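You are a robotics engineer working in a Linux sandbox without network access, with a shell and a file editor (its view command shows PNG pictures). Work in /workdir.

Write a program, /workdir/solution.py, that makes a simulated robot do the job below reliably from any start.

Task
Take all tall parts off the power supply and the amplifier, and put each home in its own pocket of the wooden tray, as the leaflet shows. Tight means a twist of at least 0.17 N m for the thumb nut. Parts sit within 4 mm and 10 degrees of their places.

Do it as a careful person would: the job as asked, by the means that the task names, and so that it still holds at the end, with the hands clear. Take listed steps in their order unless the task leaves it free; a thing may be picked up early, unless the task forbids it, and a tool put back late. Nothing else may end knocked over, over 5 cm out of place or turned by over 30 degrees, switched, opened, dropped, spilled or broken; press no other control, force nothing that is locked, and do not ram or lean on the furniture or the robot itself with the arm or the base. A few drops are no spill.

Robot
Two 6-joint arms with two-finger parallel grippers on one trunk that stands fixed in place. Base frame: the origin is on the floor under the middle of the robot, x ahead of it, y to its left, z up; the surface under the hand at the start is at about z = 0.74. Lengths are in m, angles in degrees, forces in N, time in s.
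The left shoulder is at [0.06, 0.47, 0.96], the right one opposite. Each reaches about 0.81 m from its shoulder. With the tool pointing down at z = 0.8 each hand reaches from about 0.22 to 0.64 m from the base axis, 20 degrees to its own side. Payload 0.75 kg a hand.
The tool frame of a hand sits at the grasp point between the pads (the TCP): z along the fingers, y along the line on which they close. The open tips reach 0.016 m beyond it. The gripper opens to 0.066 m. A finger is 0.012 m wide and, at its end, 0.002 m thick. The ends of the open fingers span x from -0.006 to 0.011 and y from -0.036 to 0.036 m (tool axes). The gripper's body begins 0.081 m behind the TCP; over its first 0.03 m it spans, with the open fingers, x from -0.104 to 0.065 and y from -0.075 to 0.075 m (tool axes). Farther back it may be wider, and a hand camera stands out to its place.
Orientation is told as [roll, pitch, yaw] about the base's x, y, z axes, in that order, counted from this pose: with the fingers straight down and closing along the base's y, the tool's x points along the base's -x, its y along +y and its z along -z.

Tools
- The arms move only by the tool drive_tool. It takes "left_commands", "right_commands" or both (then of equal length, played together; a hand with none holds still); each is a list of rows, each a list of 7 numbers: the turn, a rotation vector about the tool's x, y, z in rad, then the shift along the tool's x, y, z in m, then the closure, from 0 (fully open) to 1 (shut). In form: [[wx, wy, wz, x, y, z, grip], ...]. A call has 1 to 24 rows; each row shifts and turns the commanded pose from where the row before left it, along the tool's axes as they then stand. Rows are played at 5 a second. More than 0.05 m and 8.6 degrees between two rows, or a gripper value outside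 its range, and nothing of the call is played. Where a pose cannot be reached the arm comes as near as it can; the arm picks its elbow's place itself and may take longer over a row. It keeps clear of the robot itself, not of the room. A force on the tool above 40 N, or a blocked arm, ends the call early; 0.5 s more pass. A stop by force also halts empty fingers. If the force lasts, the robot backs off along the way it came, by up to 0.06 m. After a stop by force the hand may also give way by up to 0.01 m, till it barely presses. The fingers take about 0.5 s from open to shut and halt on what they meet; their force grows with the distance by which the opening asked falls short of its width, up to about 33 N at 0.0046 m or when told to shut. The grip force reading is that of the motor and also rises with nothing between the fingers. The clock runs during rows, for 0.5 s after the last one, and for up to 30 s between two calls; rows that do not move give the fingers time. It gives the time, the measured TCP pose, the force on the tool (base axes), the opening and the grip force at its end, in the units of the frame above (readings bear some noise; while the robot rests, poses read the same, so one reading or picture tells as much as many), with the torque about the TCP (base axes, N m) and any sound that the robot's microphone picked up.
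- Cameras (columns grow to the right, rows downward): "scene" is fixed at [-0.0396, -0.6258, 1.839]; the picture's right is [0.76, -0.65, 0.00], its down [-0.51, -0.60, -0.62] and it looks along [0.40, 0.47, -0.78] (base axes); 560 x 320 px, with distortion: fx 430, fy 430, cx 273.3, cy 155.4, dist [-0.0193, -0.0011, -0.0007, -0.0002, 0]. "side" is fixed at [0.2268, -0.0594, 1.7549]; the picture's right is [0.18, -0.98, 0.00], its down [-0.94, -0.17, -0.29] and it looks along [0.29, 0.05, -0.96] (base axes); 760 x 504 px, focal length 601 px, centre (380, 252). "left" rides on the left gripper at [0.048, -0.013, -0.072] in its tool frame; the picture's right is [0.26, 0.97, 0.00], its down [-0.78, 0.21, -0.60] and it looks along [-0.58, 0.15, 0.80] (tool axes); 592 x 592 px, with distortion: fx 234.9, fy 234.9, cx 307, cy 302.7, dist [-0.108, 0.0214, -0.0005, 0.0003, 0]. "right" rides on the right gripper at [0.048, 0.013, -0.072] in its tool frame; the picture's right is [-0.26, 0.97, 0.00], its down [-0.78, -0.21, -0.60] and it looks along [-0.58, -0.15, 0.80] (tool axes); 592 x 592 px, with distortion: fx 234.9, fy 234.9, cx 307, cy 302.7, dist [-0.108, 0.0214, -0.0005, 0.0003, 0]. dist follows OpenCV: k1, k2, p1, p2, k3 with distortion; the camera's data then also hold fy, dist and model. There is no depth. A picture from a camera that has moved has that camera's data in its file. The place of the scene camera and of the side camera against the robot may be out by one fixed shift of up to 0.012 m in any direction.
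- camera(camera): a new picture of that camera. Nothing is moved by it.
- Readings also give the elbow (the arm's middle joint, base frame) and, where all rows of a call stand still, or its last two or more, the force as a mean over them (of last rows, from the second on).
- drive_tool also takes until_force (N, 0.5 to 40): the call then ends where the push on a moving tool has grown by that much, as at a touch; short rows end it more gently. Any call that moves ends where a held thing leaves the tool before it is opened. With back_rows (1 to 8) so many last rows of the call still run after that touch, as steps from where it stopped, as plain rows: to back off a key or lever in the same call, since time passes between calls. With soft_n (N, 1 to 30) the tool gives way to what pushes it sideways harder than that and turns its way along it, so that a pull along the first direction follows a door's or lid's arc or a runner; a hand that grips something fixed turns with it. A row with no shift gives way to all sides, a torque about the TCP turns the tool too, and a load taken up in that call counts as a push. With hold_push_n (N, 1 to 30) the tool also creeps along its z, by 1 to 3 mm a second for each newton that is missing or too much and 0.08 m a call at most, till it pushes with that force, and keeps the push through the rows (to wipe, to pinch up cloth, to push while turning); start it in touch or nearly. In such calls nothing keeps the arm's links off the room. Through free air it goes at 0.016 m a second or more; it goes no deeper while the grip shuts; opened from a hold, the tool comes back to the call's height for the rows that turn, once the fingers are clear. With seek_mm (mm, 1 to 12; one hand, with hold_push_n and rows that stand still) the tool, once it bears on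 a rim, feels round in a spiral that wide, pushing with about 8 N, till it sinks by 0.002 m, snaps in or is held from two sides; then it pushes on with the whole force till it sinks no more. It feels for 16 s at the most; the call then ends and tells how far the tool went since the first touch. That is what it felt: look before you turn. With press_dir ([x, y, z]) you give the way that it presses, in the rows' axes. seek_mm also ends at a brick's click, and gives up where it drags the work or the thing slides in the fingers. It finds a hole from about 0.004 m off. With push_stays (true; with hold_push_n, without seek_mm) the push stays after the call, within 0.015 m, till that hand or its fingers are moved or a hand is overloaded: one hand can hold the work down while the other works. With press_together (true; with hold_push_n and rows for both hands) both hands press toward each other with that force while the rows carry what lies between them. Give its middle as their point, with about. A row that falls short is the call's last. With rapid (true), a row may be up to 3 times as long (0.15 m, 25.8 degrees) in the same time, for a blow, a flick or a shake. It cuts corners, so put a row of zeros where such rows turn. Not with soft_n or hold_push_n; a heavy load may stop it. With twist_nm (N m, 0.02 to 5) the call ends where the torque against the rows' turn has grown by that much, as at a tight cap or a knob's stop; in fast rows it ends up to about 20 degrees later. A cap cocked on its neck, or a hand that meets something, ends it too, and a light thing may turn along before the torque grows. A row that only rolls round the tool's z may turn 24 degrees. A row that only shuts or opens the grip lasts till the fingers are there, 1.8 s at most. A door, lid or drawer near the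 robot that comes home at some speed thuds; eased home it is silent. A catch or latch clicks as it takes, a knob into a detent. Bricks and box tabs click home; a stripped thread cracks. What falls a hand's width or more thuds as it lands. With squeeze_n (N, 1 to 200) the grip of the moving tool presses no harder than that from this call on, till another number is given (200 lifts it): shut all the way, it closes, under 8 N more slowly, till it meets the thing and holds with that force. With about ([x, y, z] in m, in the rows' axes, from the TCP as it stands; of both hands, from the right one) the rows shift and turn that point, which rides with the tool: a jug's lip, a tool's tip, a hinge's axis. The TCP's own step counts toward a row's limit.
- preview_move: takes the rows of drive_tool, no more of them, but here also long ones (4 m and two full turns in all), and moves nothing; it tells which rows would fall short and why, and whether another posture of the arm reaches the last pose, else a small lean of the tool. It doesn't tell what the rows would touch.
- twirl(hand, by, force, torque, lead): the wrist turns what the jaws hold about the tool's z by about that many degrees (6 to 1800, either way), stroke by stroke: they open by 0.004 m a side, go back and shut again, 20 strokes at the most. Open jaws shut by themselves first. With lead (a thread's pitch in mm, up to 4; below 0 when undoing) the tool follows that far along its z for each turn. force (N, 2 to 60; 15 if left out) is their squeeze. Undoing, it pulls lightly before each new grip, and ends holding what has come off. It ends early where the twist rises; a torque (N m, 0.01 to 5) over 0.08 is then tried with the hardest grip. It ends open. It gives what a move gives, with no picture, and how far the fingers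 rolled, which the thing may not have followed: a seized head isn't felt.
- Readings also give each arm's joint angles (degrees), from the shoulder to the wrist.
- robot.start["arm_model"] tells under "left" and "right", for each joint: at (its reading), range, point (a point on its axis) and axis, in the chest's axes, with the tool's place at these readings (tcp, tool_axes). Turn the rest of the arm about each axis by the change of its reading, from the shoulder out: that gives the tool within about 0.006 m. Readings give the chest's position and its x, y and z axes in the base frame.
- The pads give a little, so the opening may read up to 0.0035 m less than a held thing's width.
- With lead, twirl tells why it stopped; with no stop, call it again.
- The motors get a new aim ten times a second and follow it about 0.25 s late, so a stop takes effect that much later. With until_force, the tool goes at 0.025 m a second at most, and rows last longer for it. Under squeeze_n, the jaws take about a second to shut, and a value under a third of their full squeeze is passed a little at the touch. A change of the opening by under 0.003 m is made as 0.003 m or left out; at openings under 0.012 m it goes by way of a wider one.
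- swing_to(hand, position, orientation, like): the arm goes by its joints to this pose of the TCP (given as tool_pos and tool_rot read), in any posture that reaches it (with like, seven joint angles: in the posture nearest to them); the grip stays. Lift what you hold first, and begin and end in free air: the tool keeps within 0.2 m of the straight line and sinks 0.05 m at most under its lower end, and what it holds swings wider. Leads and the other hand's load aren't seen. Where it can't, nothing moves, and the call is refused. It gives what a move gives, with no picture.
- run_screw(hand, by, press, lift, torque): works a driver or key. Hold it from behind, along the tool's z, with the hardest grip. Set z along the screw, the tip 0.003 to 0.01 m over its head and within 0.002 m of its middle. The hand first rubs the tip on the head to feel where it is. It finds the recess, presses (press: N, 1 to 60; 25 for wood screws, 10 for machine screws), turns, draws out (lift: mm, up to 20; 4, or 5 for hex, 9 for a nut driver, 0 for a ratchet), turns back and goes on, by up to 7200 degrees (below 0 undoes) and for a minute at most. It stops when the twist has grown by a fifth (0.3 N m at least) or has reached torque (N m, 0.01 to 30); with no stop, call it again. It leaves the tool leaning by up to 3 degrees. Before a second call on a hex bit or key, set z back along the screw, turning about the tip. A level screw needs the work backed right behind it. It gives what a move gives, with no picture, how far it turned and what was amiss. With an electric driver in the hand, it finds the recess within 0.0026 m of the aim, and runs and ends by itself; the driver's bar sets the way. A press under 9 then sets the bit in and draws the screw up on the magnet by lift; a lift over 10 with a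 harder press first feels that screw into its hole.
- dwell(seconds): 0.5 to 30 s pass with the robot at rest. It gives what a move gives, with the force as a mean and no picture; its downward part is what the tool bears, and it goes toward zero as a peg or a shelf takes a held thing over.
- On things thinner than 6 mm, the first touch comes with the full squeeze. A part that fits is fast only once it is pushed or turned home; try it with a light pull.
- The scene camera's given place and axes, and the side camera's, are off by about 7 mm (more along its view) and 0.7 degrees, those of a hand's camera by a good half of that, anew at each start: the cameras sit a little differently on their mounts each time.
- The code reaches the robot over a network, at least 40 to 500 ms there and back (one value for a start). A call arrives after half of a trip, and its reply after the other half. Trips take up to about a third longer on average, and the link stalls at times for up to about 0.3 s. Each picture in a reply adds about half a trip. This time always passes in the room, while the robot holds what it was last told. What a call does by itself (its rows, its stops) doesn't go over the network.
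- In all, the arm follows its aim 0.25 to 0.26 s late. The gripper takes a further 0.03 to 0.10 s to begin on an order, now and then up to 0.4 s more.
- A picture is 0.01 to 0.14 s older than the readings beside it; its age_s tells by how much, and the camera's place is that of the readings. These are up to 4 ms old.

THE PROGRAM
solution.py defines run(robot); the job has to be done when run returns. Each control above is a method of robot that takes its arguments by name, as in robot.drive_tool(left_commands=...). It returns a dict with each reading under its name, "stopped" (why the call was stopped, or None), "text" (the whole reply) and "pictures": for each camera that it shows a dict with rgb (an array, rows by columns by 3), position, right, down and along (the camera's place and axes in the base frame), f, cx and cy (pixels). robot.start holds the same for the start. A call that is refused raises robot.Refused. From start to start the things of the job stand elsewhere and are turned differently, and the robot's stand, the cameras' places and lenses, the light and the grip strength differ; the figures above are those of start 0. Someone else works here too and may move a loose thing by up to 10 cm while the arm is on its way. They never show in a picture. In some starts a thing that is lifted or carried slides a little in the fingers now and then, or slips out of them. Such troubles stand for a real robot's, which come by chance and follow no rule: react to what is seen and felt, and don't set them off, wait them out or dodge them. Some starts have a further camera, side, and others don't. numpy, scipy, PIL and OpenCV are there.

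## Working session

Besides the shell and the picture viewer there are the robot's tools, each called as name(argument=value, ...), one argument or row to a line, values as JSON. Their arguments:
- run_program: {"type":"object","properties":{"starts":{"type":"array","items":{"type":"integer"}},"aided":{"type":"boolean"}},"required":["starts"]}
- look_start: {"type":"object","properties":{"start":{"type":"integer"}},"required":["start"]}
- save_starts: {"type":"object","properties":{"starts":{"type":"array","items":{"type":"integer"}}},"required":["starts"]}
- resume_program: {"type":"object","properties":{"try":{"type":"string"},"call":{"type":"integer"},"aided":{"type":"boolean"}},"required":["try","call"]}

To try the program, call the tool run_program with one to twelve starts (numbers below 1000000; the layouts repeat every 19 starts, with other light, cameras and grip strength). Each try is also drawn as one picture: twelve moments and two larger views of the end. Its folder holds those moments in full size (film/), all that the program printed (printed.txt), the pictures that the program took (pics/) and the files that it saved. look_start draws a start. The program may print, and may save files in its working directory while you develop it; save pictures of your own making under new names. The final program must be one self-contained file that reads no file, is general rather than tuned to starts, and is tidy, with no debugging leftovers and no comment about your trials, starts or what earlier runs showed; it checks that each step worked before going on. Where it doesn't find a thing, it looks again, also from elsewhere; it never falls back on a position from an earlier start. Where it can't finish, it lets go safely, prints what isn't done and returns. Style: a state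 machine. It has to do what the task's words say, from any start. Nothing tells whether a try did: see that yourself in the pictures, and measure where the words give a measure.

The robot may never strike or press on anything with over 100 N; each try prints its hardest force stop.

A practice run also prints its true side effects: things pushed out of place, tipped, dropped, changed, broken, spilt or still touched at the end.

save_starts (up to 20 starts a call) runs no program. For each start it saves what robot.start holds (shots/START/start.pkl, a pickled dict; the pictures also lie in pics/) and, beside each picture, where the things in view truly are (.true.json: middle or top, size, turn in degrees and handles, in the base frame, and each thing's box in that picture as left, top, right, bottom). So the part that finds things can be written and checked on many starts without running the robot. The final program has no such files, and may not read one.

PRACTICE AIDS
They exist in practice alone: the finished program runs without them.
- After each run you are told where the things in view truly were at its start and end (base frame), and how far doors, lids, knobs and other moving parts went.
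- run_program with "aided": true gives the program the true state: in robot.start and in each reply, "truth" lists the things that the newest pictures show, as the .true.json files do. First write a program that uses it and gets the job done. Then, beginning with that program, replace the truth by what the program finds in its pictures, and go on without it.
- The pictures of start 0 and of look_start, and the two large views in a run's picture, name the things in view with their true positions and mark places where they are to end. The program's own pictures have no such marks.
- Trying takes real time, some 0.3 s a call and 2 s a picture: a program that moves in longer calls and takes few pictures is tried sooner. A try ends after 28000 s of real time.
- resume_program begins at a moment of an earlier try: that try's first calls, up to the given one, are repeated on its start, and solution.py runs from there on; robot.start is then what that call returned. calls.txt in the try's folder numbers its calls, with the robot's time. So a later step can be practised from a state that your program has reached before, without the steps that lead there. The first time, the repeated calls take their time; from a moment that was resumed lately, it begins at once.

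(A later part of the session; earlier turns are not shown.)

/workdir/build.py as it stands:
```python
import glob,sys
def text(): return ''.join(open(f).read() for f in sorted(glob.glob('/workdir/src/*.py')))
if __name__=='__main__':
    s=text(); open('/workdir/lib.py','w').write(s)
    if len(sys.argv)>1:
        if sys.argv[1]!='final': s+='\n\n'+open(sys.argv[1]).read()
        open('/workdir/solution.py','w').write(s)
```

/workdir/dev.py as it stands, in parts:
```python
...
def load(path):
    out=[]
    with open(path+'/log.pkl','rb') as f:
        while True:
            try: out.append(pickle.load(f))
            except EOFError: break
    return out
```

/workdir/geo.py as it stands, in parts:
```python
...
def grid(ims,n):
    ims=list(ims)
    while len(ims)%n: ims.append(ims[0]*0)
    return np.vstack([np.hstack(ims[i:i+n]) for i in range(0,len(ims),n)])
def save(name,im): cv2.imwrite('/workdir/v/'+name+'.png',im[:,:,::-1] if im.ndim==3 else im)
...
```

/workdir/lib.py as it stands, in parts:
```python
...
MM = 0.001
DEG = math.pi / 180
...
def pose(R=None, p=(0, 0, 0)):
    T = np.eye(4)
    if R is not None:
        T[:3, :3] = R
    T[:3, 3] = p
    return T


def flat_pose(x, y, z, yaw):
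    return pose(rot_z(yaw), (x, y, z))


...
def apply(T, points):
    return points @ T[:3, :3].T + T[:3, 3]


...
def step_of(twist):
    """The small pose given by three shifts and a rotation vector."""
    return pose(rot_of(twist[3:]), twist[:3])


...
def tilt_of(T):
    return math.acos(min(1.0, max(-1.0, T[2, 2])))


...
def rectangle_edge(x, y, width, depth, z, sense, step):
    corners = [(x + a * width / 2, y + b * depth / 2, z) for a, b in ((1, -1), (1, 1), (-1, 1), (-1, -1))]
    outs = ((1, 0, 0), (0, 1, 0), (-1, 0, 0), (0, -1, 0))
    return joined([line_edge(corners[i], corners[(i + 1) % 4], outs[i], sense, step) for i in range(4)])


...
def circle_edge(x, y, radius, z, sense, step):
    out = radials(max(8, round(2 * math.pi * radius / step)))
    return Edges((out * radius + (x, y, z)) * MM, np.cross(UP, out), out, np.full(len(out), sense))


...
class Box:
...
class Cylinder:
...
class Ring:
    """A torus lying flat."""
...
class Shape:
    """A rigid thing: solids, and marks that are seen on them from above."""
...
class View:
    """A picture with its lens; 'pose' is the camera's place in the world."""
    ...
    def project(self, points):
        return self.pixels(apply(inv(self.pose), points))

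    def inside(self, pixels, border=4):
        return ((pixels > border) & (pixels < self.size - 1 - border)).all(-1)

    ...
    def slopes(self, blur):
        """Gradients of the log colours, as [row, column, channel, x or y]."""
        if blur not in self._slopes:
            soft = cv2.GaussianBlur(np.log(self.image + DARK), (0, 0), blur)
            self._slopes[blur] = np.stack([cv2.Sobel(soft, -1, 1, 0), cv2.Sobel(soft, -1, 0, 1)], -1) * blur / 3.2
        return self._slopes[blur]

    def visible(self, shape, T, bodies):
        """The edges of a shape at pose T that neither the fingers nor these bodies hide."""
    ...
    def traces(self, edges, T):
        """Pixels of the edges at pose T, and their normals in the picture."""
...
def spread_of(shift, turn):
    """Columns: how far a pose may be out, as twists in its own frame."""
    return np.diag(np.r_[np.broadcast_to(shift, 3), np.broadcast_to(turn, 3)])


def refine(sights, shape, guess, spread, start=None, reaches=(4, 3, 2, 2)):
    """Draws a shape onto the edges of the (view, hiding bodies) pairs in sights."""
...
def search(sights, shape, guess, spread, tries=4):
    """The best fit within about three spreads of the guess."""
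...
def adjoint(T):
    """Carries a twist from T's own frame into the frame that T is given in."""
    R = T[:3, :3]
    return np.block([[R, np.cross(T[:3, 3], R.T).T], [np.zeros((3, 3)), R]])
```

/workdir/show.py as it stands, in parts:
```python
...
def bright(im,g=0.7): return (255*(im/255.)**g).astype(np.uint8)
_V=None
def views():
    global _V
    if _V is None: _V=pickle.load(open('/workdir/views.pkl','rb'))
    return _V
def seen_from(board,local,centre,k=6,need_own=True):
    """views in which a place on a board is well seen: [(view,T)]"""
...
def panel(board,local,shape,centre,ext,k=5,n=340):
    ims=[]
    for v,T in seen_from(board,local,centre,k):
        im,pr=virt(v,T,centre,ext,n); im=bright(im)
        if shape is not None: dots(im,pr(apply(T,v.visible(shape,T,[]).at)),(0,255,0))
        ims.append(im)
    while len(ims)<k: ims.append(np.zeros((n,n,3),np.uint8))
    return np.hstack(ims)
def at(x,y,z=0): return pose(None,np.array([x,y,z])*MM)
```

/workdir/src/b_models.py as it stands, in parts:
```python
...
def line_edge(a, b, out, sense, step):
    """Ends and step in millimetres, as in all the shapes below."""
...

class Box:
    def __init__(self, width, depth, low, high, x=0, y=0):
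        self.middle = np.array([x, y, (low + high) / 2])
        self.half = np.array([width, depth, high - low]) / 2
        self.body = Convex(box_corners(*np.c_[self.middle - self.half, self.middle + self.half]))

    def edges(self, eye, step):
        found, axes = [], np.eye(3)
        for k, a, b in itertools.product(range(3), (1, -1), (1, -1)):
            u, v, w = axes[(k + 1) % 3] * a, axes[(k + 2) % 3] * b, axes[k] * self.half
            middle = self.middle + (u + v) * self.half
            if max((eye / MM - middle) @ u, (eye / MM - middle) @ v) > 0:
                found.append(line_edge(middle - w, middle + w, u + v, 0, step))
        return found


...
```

View /workdir/v/a.png

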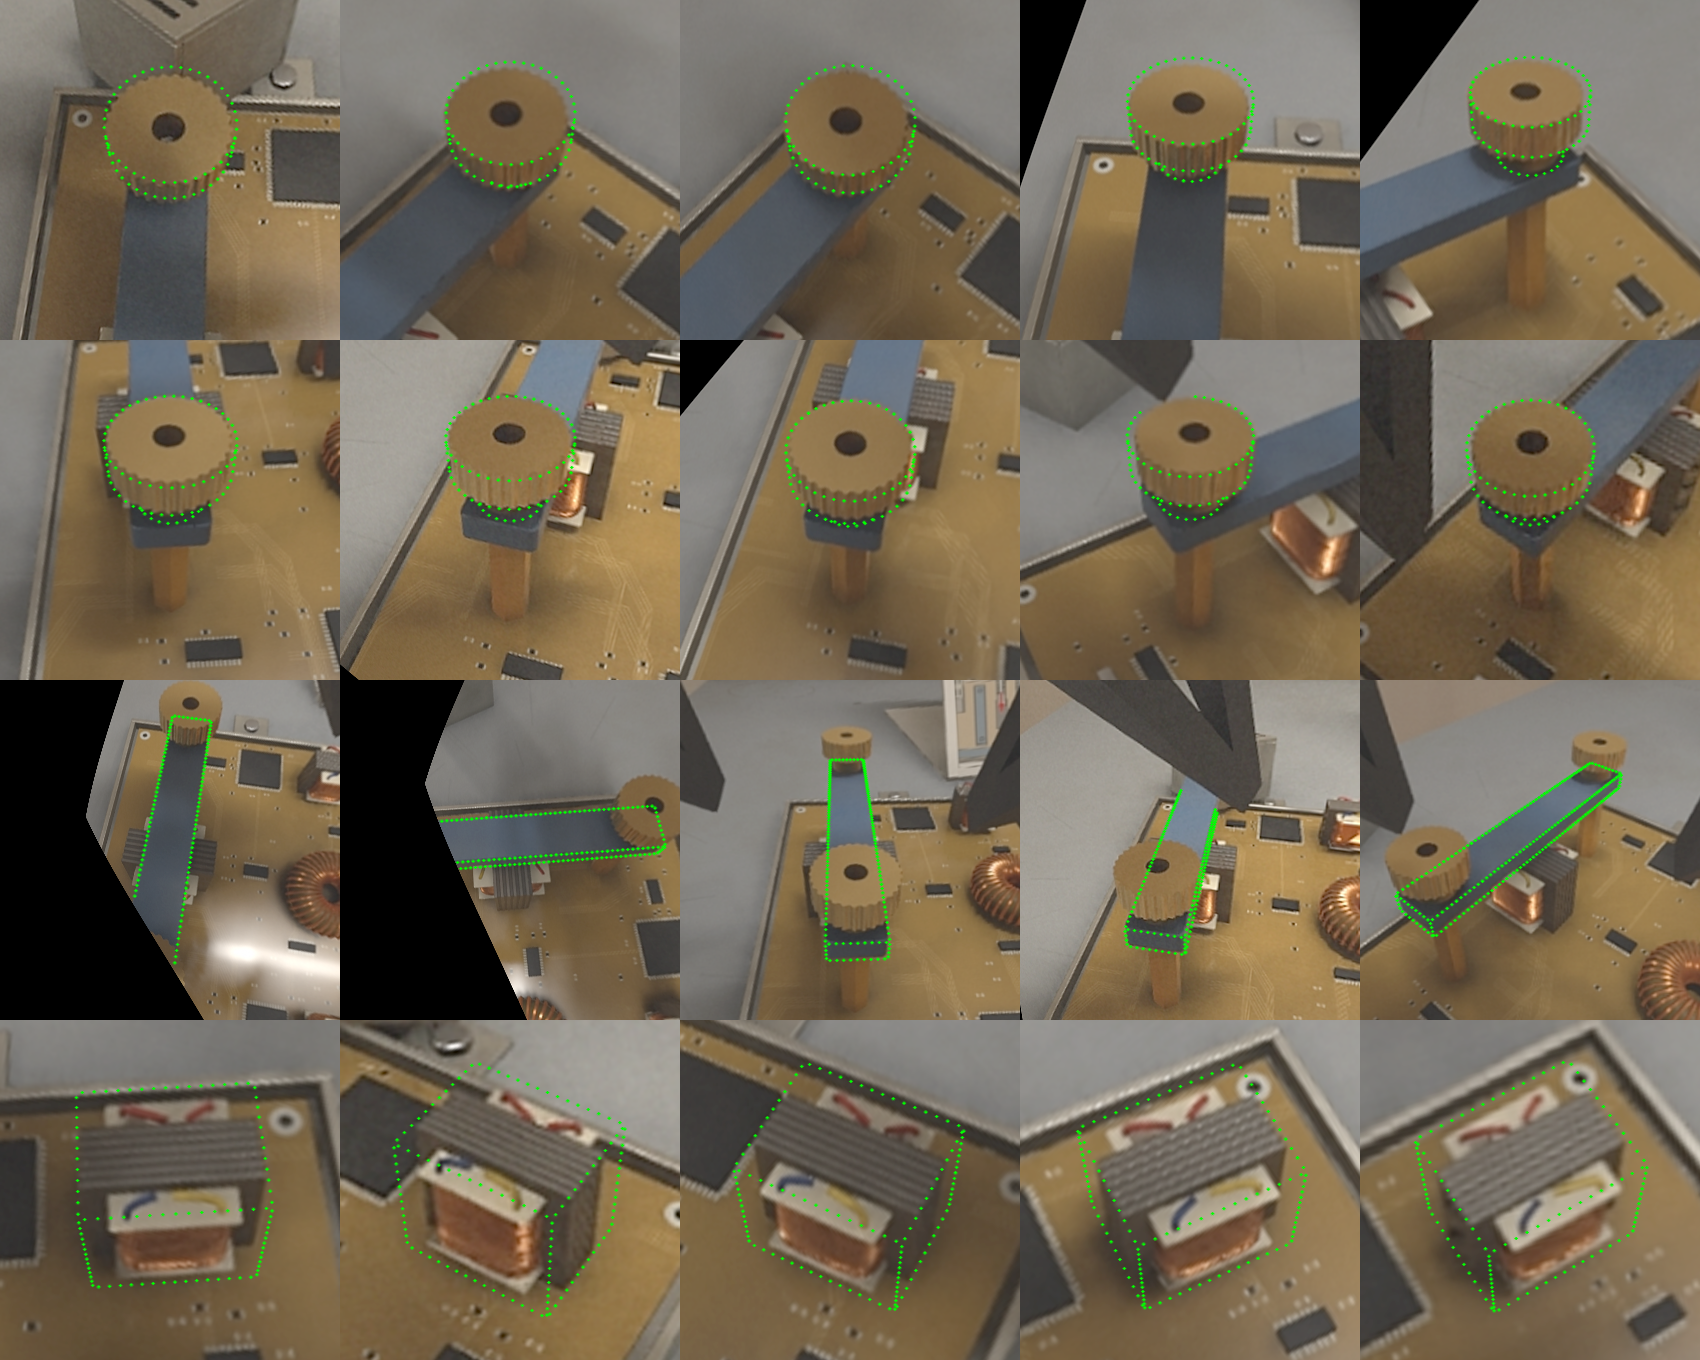

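```bash
cd /workdir; cat > fitshape.py <<'E'
from show import *
from scipy.optimize import minimize
def score(v,shape,T,blur):
    e=v.visible(shape,T,[])
    if len(e)<5: return 0
    at_,n=v.traces(e,T); S=v.slopes(blur); S=S.reshape(S.shape[0],S.shape[1],6)
    px=at_.astype(np.float32)[None]
    g=np.concatenate([cv2.remap(np.ascontiguousarray(S[...,i:i+3]) if (id(v),blur,i) not in _c else _c[(id(v),blur,i)],px[...,0],px[...,1],cv2.INTER_CUBIC)[0] for i in (0,3) if _c.setdefault((id(v),blur,i),np.ascontiguousarray(S[...,i:i+3])) is not None],1).reshape(-1,3,2)
    a=(g*n[:,None]).sum(-1); s=np.where(e.sense==0,np.sqrt((a**2).mean(1)),a.mean(1)*e.sense)
    return np.mean(s/(np.abs(s)+.25))
_c={}
_keep=[]
def fit(places,make,p0,centre,k=8,step=0.7):
    S=[(v,T,j) for j,(b,l) in enumerate(places) for v,T in seen_from(b,l,centre,k)]; _keep.append(S)
    p=np.array(p0,float)
    for blur,st in ((1.6,step),(0.8,step/2)):
        def f(p):
            sh=[make(p,j) for j in range(len(places))]
            return -np.mean([score(v,sh[j],T,blur) for v,T,j in S])
        best=f(p)
        for it in range(4):
            for i in range(len(p)):
                for sg in (1,-1):
                    for _ in range(6):
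                        q=p.copy(); q[i]+=sg*st/(1+it); c=f(q)
                        if c<best: best,p=c,q
                        else: break
    print(np.round(p,1),round(best,3),len(S)); return p
E
cat > t.py <<'E'
from fitshape import *
mk=lambda p,j: Shape([Cylinder(p[0],p[1],p[2],p[3],p[4]*(1,-1)[j])],[circle_edge(p[3],p[4]*(1,-1)[j],p[5],p[2],1,1.5)])
pl=[('supply',at(-38,51,50.4)),('supply',at(-38,-51,50.4))]
p=fit(pl,mk,[13,9,17,0,0,3],(0,0,.01))
rows=[panel(*pl[1],mk(p,1),(0,0,0.005),.025)]
def ch(p,j): return Shape([Box(p[0],p[1],0,p[2]),Box(p[3],p[4],p[5],p[6])])
pl=[('supply',at(45,68)),('supply',at(45,-68))]
p=fit(pl,ch,[30,11,27,20,24,22,23],(0,0,.013))
rows.append(panel(*pl[0],ch(p,0),(0,0,0.013),.025))
rows.append(panel(*pl[1],ch(p,0),(0,0,0.013),.025))
pl=[('supply',at(-38,0))]
rows.append(panel(*pl[0],ch(np.array([41,15,34,27,34,28,29]),0),(0,0,0.017),.035))
geo.save('a',np.vstack(rows))
E
time python3 t.py
```

```text
[12.3  8.6 17.5 -0.4 -1.   3.2] -0.487 15
[29.8 11.4 25.8 21.  24.1 22.4 22.8] -0.508 16
real	0m17.945s
user	0m17.152s
sys	0m0.993s
```

View /workdir/v/a.png

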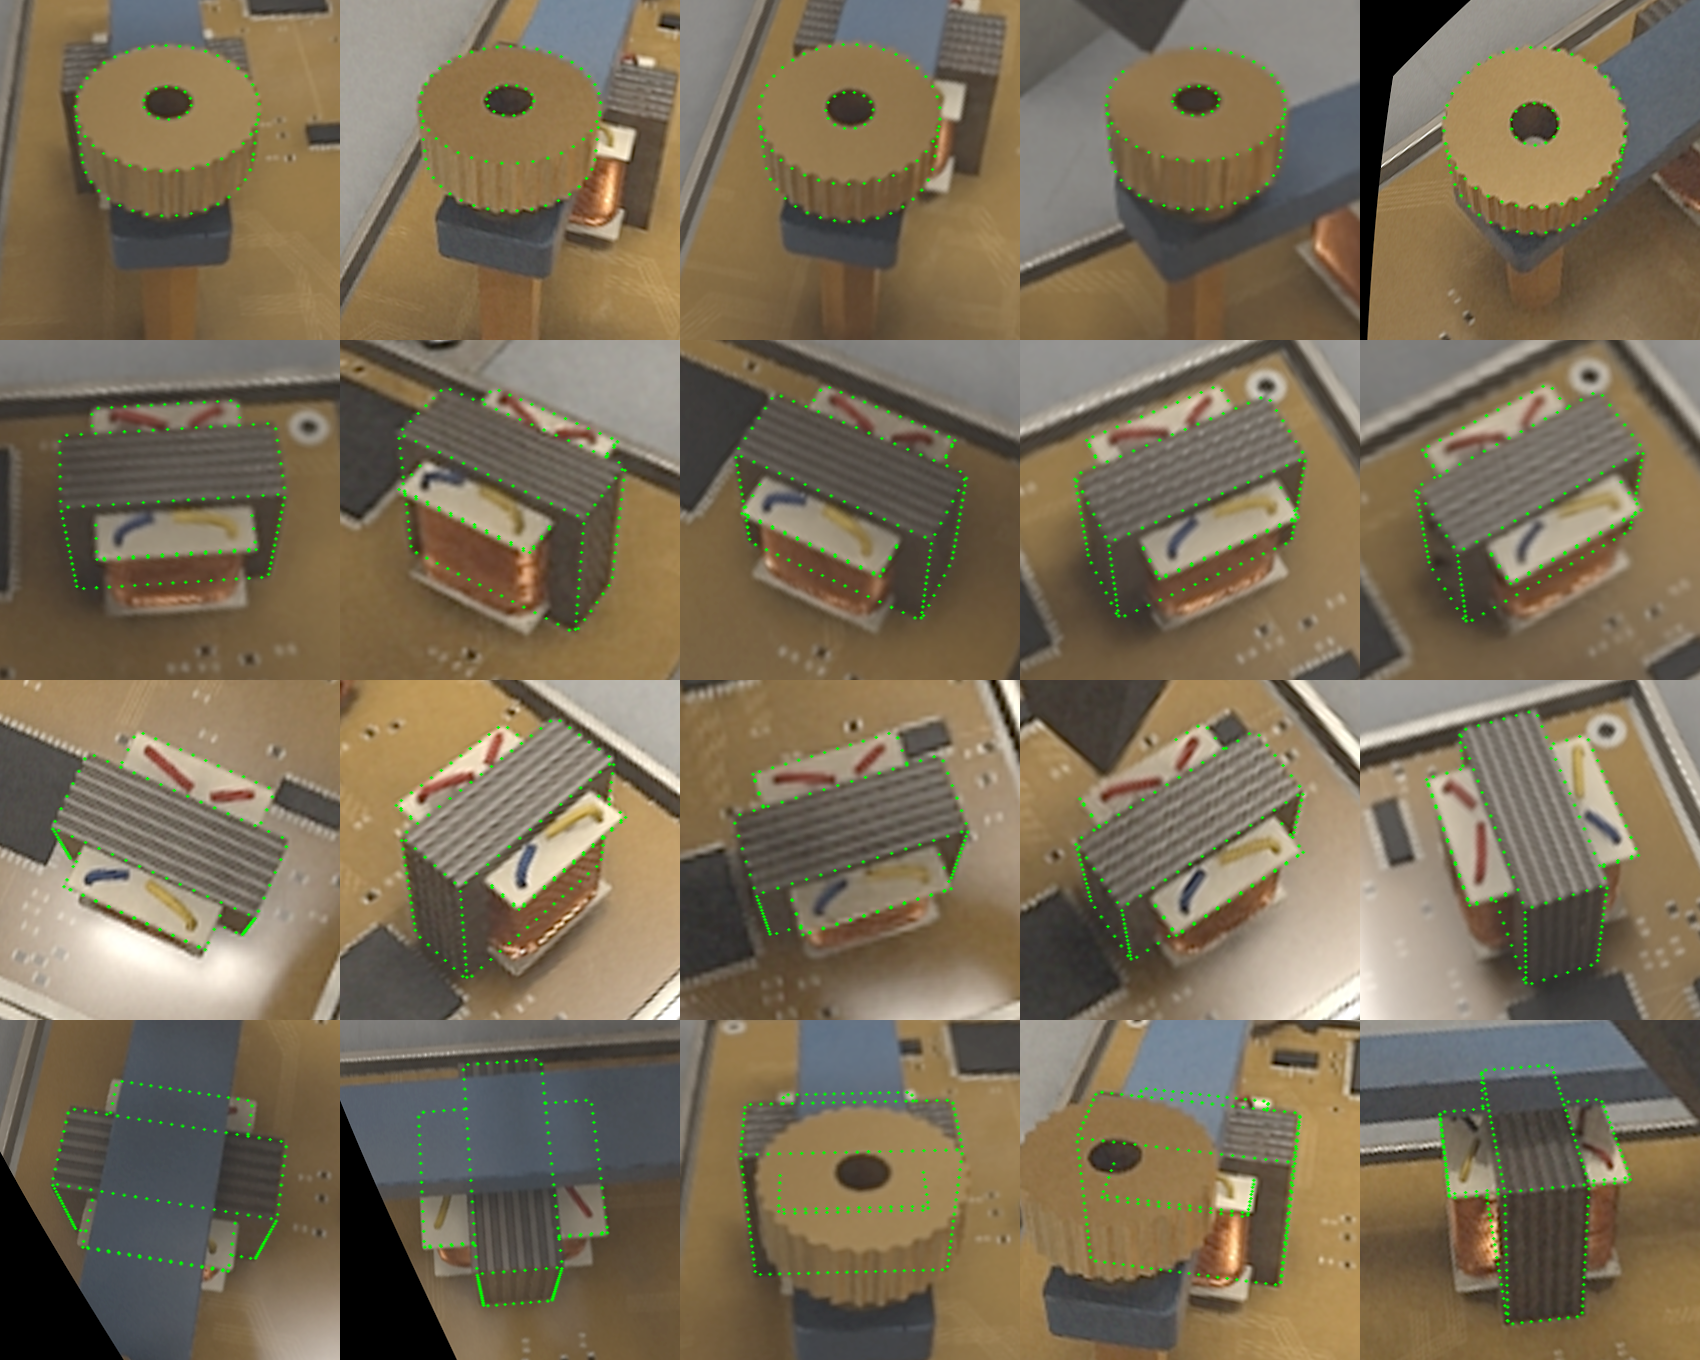

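```bash
cd /workdir; cat > t.py <<'E'
from fitshape import *
rows=[]
mk=lambda p,j: Shape([Ring(p[0],p[1])])
pl=[('supply',at(45,0))]; p=fit(pl,mk,[23,18],(0,0,.008)); rows.append(panel(*pl[0],mk(p,0),(0,0,0.008),.032,n=300))
pl=[('amplifier',at(54,-68)),('amplifier',at(-54,-68))]; p=fit(pl,mk,[17,14],(0,0,.007)); rows.append(panel(*pl[0],mk(p,0),(0,0,0.007),.026,n=300))
mk=lambda p,j: Shape([Cylinder(p[0],p[3],p[1])],[circle_edge(0,0,p[2],p[1],-1,1.5)])
pl=[('amplifier',at(0,70)),('amplifier',at(0,16))]; p=fit(pl,mk,[11,36,8,0],(0,0,.018)); rows.append(panel(*pl[1],mk(p,0),(0,0,0.018),.028,n=300))
pl=[('amplifier',at(54,-11)),('amplifier',at(-54,-11))]; p=fit(pl,mk,[6.5,25,4.7,0],(0,0,.012)); rows.append(panel(*pl[1],mk(p,0),(0,0,0.012),.02,n=300))
mk=lambda p,j: Shape([Box(p[0],p[1],0,p[2])])
pl=[('amplifier',at(54,56)),('amplifier',at(-54,56))]; p=fit(pl,mk,[18,56,34],(0,0,.017)); rows.append(panel(*pl[1],mk(p,0),(0,0,0.017),.04,n=300))
pl=[('amplifier',at(0,-45))]; p=fit(pl,mk,[16,20,24],(0,0,.012)); rows.append(panel(*pl[0],mk(p,0),(0,0,0.012),.022,n=300))
geo.save('a',np.vstack(rows))
E
time python3 t.py
```

```text
[22.  17.6] -0.406 8
[16. 15.] -0.463 16
[ 8.5 37.8  8.1 -1.2] -0.49 16
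[ 5.1 26.8  4.9  1.7] -0.478 16
[18.  54.2 34.4] -0.36 16
[16.1 18.5 23.5] -0.423 8
real	0m23.608s
user	0m21.653s
sys	0m2.151s
```

View /workdir/v/a.png

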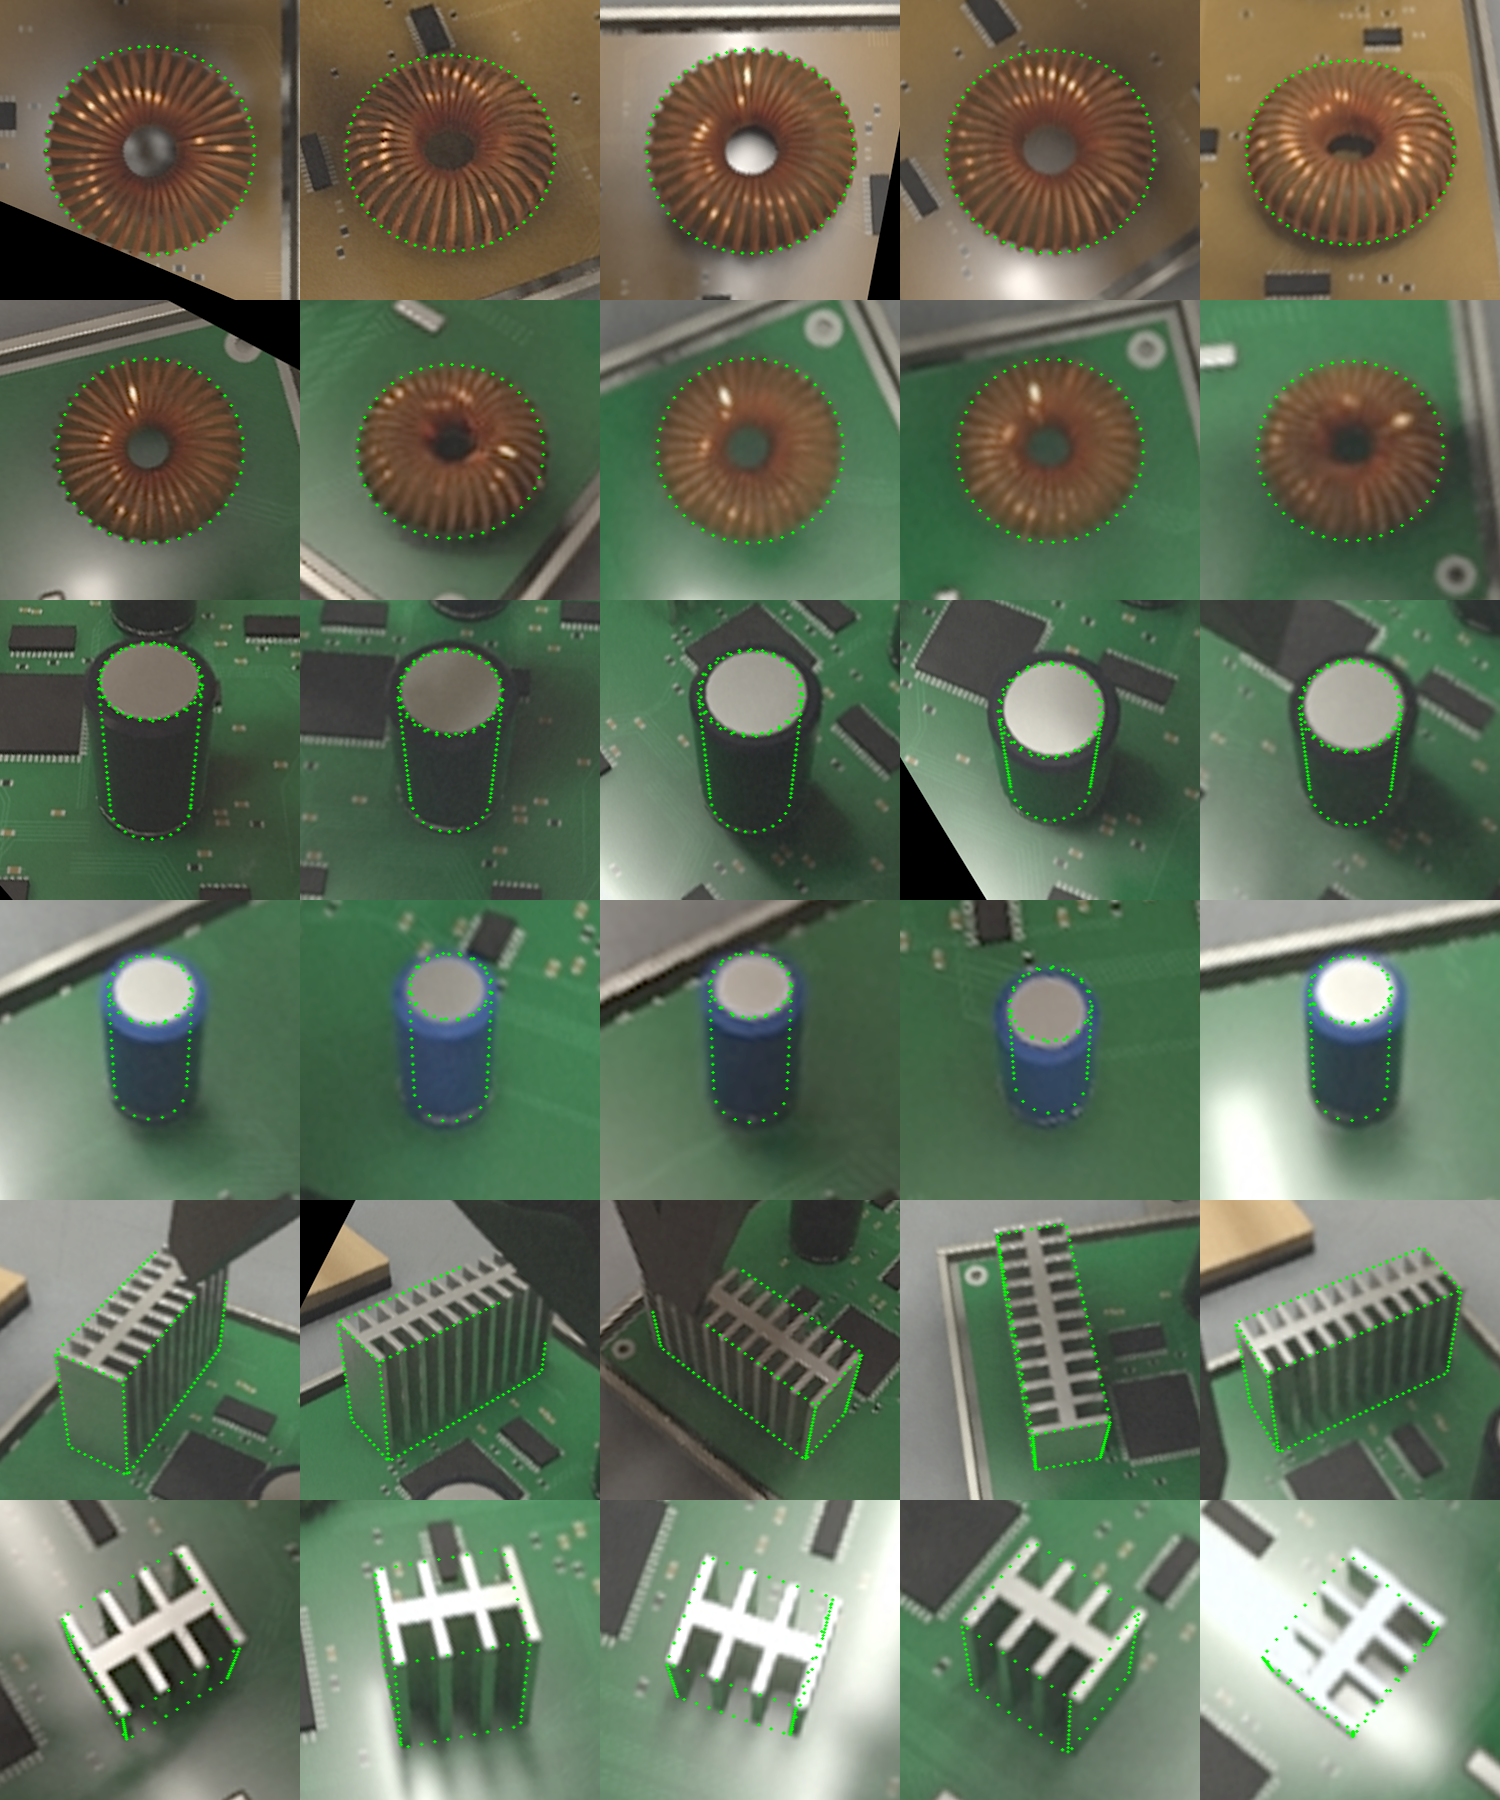

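```bash
cd /workdir; cat > t.py <<'E'
from fitshape import *
rows=[]
import show
V=views()
for run,flat in (('runs/004_start17',True),('runs/004_start7',False)):
    show._V=[d for d in V if d['run']==run and d['hand']=='left']
    cv_=show._V[0]['cover']; c=cv_['centre']
    B=lambda d: flat_pose(c[0],c[1],0.74,cv_['yaw']*DEG)
    sh=Shape([Box(54,48,0,43)])
    rows.append(panel(B,np.eye(4),sh if flat else None,(0,0,.025),.055,k=4,n=400))
geo.save('a',np.vstack(rows))
E
time python3 t.py; ls runs/003_start0/pics | head -40
```

```text
000_left.json
000_left.png
000_right.json
000_right.png
000_scene.json
000_scene.png
000_side.json
000_side.png
003_right.json
003_right.png
007_left.json
007_left.png
011_left.json
011_left.png
014_left.json
014_left.png
018_left.json
018_left.png
022_left.json
022_left.png
026_left.json
026_left.png
030_right.json
030_right.png
033_right.json
033_right.png
037_right.json
037_right.png
040_right.json
040_right.png
044_right.json
044_right.png
048_left.json
048_left.png
051_left.json
051_left.png
055_left.json
055_left.png
059_left.json
059_left.png
real	0m0.591s
user	0m0.633s
sys	0m0.129s
```

View /workdir/v/a.png

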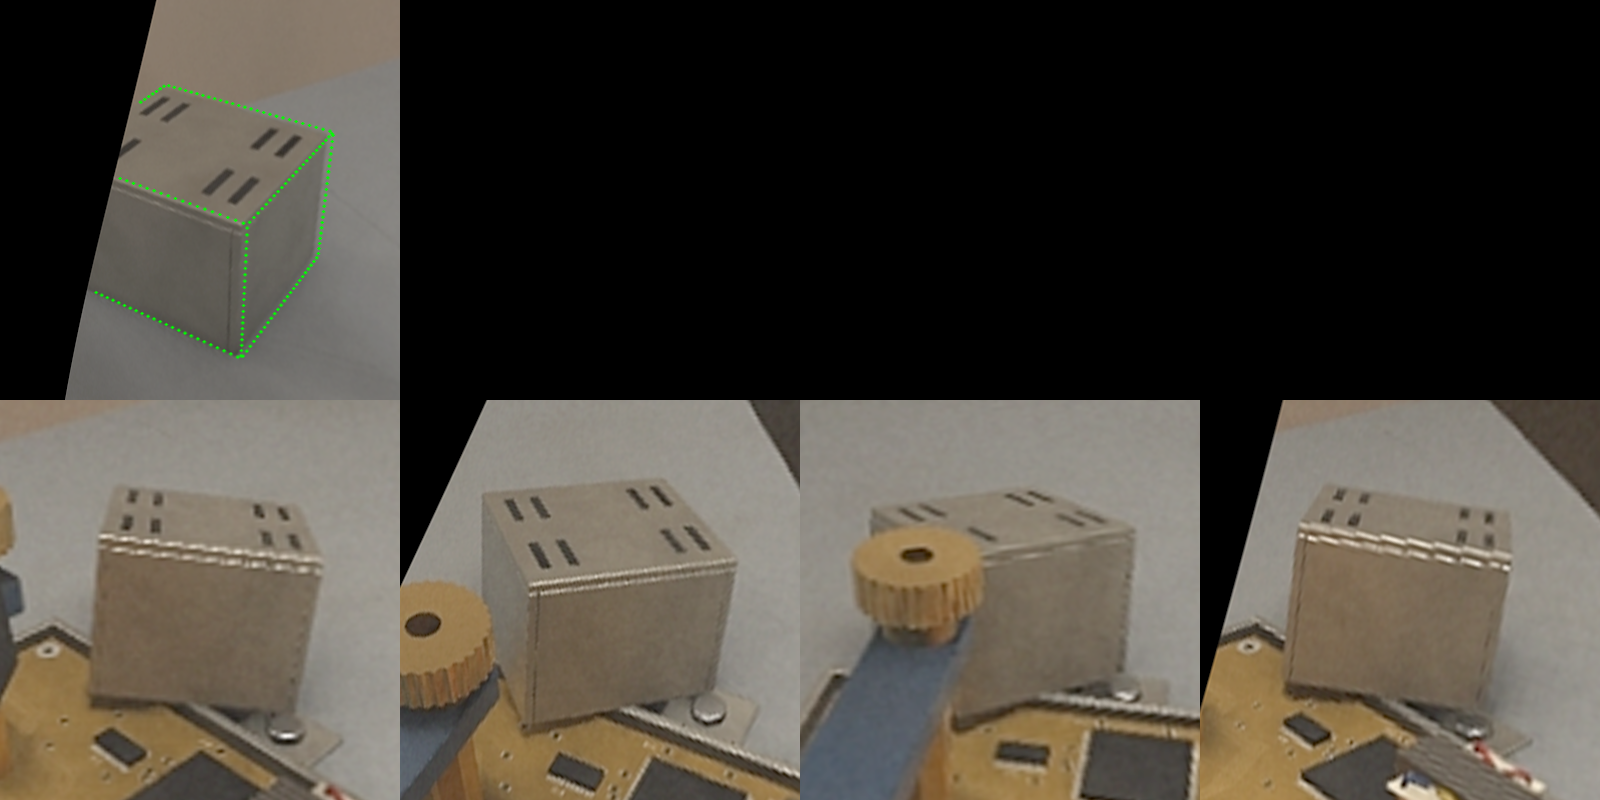

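```bash
cd /workdir; cat > t.py <<'E'
from fitshape import *
import show
V=views()
show._V=[d for d in V if d['run']=='runs/004_start7' and d['hand']=='left']
cv_=show._V[0]['cover']; c=cv_['centre']
B=lambda d: flat_pose(c[0],c[1],0.745,cv_['yaw']*DEG)
def mk(p,j=0): return Shape([Box(p[5],p[6],0,43)],[rectangle_edge(a*x,b*p[2],p[3],p[4],43,1,2.5) for x in p[:2] for a in(1,-1) for b in (1,-1)])
p=[14,21,12,2.6,13,54,48]
S=seen_from(B,np.eye(4),(0,0,.025),6)
T=S[0][1]@pose(None,(0,0,.0215))@step_of(np.zeros(6))
mid=pose(None,(0,0,.0215))
sights=[(v,[]) for v,_ in [S[1],S[0]]+S[2:]]
f=search(sights,mk(p),S[0][1],adjoint(mid)@spread_of(3*MM,[7*DEG,7*DEG,2*DEG]),tries=10); print(f.support,tilt_of(f.pose)/DEG,apply(f.pose,np.array([0,0,.0215])))
for it in range(2):
    B2=lambda d: f.pose
    p=fit([(B2,np.eye(4))],mk,p,(0,0,.025),k=6,step=.5)
    f=refine(sights,mk(p),f.pose,spread_of(2*MM,2*DEG)); print(f.support,tilt_of(f.pose)/DEG,apply(f.pose,np.array([0,0,.0215])))
geo.save('a',panel(B2,np.eye(4),mk(p),(0,0,.025),.05,k=3,n=400))
E
time python3 t.py
```

```text
0.6022053773492732 10.652275562580384 [0.62870184 0.38187047 0.76698638]
[14.  21.1 12.4  2.8 10.5 53.9 46.8] -0.393 5
0.5940243321313192 10.471391297220272 [0.62831604 0.38155214 0.76715125]
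[14.  21.1 12.3  2.8 10.1 53.9 47.8] -0.388 5
0.5726480076340653 9.958487000842009 [0.62836324 0.38162648 0.7669276 ]
real	0m7.978s
user	0m7.829s
sys	0m0.336s
```

View /workdir/v/a.png

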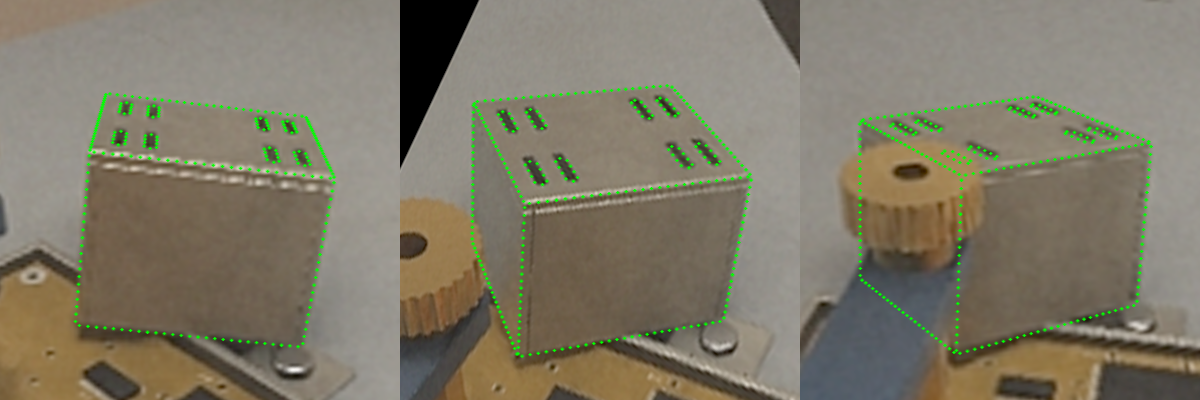

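```bash
cd /workdir; cat >> src/b_models.py <<'E'

def cooling_block(width, length, height, fins):
    pitch = (length - 1.8) / (fins - 1)
    marks = []
    for k, s in itertools.product(range(fins - 1), (1, -1)):
        a, b = (k * pitch + 1.8 - length / 2, (k + 1) * pitch - length / 2)
        marks += [line_edge((s * 2.2, a, height), (s * width / 2, a, height), (0, 1, 0), -1, 3.5),
                  line_edge((s * 2.2, b, height), (s * width / 2, b, height), (0, -1, 0), -1, 3.5),
                  line_edge((s * 2.2, a, height), (s * 2.2, b, height), (s, 0, 0), -1, 2.5)]
    return Shape([Box(width, length, 0, height, combed=True)], marks)


@dataclass
class Kind:
    """A sort of part.  Each grip is (heading of the tool, width, height of the pinch), in
    degrees and millimetres; a round part has one grip, which holds for any heading."""
    name: str
    step: int
    size: tuple
    shape: Shape
    grips: tuple
    symmetry: int

    @property
    def round(self):
        return self.symmetry == 0


KINDS = {kind.name: kind for kind in (
    Kind("cover", 2, (54, 48, 43),
         Shape([Box(54, 48, 0, 43)], [rectangle_edge(x, y, 2.8, 11, 43, 1, 2.8)
                                      for x in (-21, -14, 14, 21) for y in (-12.3, 12.3)]),
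         ((0, 48, 30), (90, 54, 30)), 2),
    Kind("nut", 2, (25, 25, 17.5),
         Shape([Cylinder(7.5, 0, 8.6), Cylinder(12.4, 8.6, 17.5)], [circle_edge(0, 0, 3.2, 17.5, 1, 1.5)]),
         ((0, 25, 13),), 0),
    Kind("brace", 2, (18, 120, 8), Shape([Box(18, 120, 0, 8)]), ((90, 18, 6.5),), 2),
    Kind("narrow coil", 3, (33, 33, 14), Shape([Ring(16, 14.5)]), ((0, 33, 8),), 0),
    Kind("wide coil", 3, (45, 45, 18), Shape([Ring(22, 17.8)]), ((0, 45, 9.5),), 0),
    Kind("choke", 3, (30, 24, 27), Shape([Box(30, 11.4, 0, 26), Box(21, 24, 3.5, 22.8)]), ((90, 30, 16),), 1),
    Kind("transformer", 3, (41, 34, 34), Shape([Box(41, 15, 0, 34), Box(28.5, 34, 4.5, 29.5)]),
         ((90, 41, 21),), 1),
    Kind("slim capacitor", 4, (13, 13, 25),
         Shape([Cylinder(6.5, 0, 25)], [circle_edge(0, 0, 4.9, 25.4, -1, 1.5)]), ((0, 13, 17),), 0),
    Kind("fat capacitor", 4, (22, 22, 36),
         Shape([Cylinder(11, 0, 36)], [circle_edge(0, 0, 8.1, 36.4, -1, 1.5)]), ((0, 22, 25),), 0),
    Kind("short block", 4, (16, 20, 24), cooling_block(16, 18.9, 24, 4), ((90, 16, 16), (0, 20, 16)), 2),
    Kind("long block", 4, (18, 56, 34), cooling_block(18, 54.6, 34, 9), ((90, 18, 24), (0, 56, 24)), 2),
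)}

# Where the parts sit on their boards: kind, x, y and the height of the foot.
SEATS = {
    "supply": [("nut", -38, 50, 50.4), ("nut", -38, -50, 50.4), ("brace", -38, 0, 42.4), ("wide coil", 45, 0, 0),
               ("choke", 45, 68, 0), ("choke", 45, -68, 0), ("transformer", -38, 0, 0)],
    "amplifier": [("narrow coil", -54, -68, 0), ("narrow coil", 54, -68, 0), ("slim capacitor", -54, -11, 0),
                  ("slim capacitor", 54, -11, 0), ("fat capacitor", 0, 16, 0), ("fat capacitor", 0, 70, 0),
                  ("short block", 0, -45, 0), ("long block", -54, 56, 0), ("long block", 54, 56, 0)],
}
E
python3 - <<'E'
import re
p='/workdir/src/b_models.py'; s=open(p).read()
s=s.replace('''class Box:
    def __init__(self, width, depth, low, high, x=0, y=0):
        self.middle = np.array([x, y, (low + high) / 2])
''','''class Box:
    """A combed box has fins, so that its edges along y don't show."""

    def __init__(self, width, depth, low, high, x=0, y=0, combed=False):
        self.ways = (0, 2) if combed else (0, 1, 2)
        self.middle = np.array([x, y, (low + high) / 2])
''').replace("itertools.product(range(3), (1, -1), (1, -1))","itertools.product(self.ways, (1, -1), (1, -1))")
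open(p,'w').write(s)
E
python3 build.py; cat > t.py <<'E'
from show import *
import pickle
# leaflet geometry: look at calibrated views that show it
ims=[]
for d in views():
    v=View(d['pic']); v.pose=d['pose']
    c=np.array([.72,0,.85]); p=v.project(c)
    if v.inside(p,150) and d['run'].endswith('17'): ims.append(v.rgb)
print(len(ims))
st=pickle.load(open('shots/0/start.pkl','rb'))
im=st['pictures']['side']['rgb']; geo.save('a',np.hstack([bright(cv2.resize(im[230:470,110:300],None,fx=4,fy=4,interpolation=cv2.INTER_CUBIC),.6),bright(cv2.resize(im[230:470,370:560],None,fx=4,fy=4,interpolation=cv2.INTER_CUBIC),.6)]))
E
python3 t.py
```

```text
30
```

View /workdir/v/a.png

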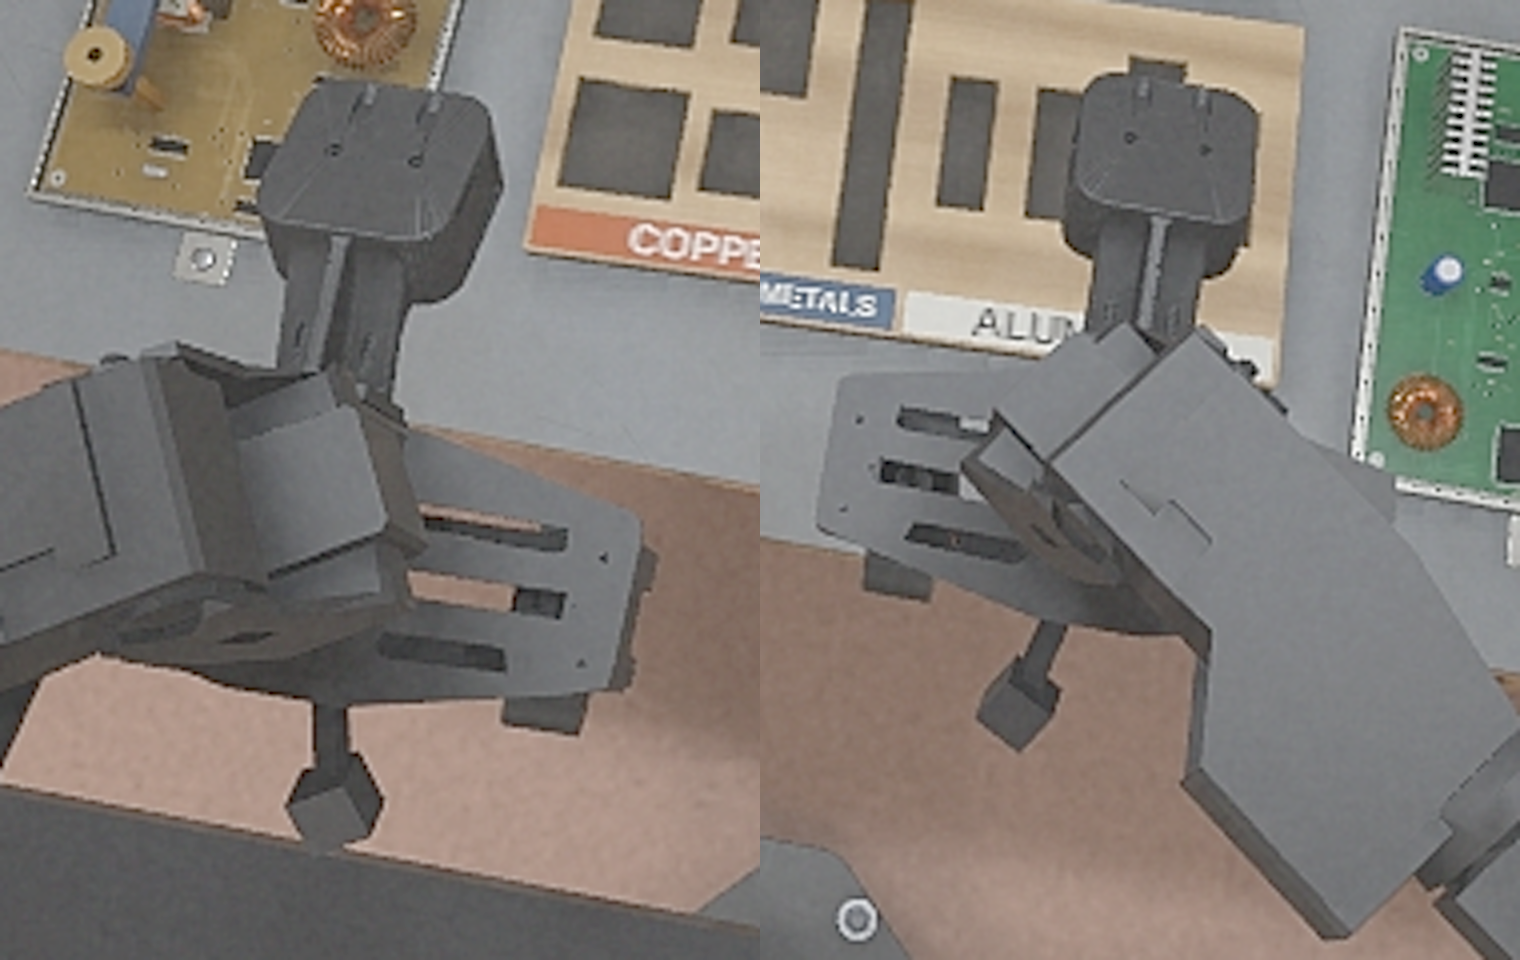

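```bash
cd /workdir; cat > t.py <<'E'
from show import *
import pickle
ims=[]
for s in (0,2,5,7,9,12,15,17,18):
    st=pickle.load(open(f'shots/{s}/start.pkl','rb'))
    ims.append(bright(st['pictures']['scene']['rgb'],.8))
geo.save('a',geo.grid(ims,3))
E
python3 t.py
```

```text
(no output)
```

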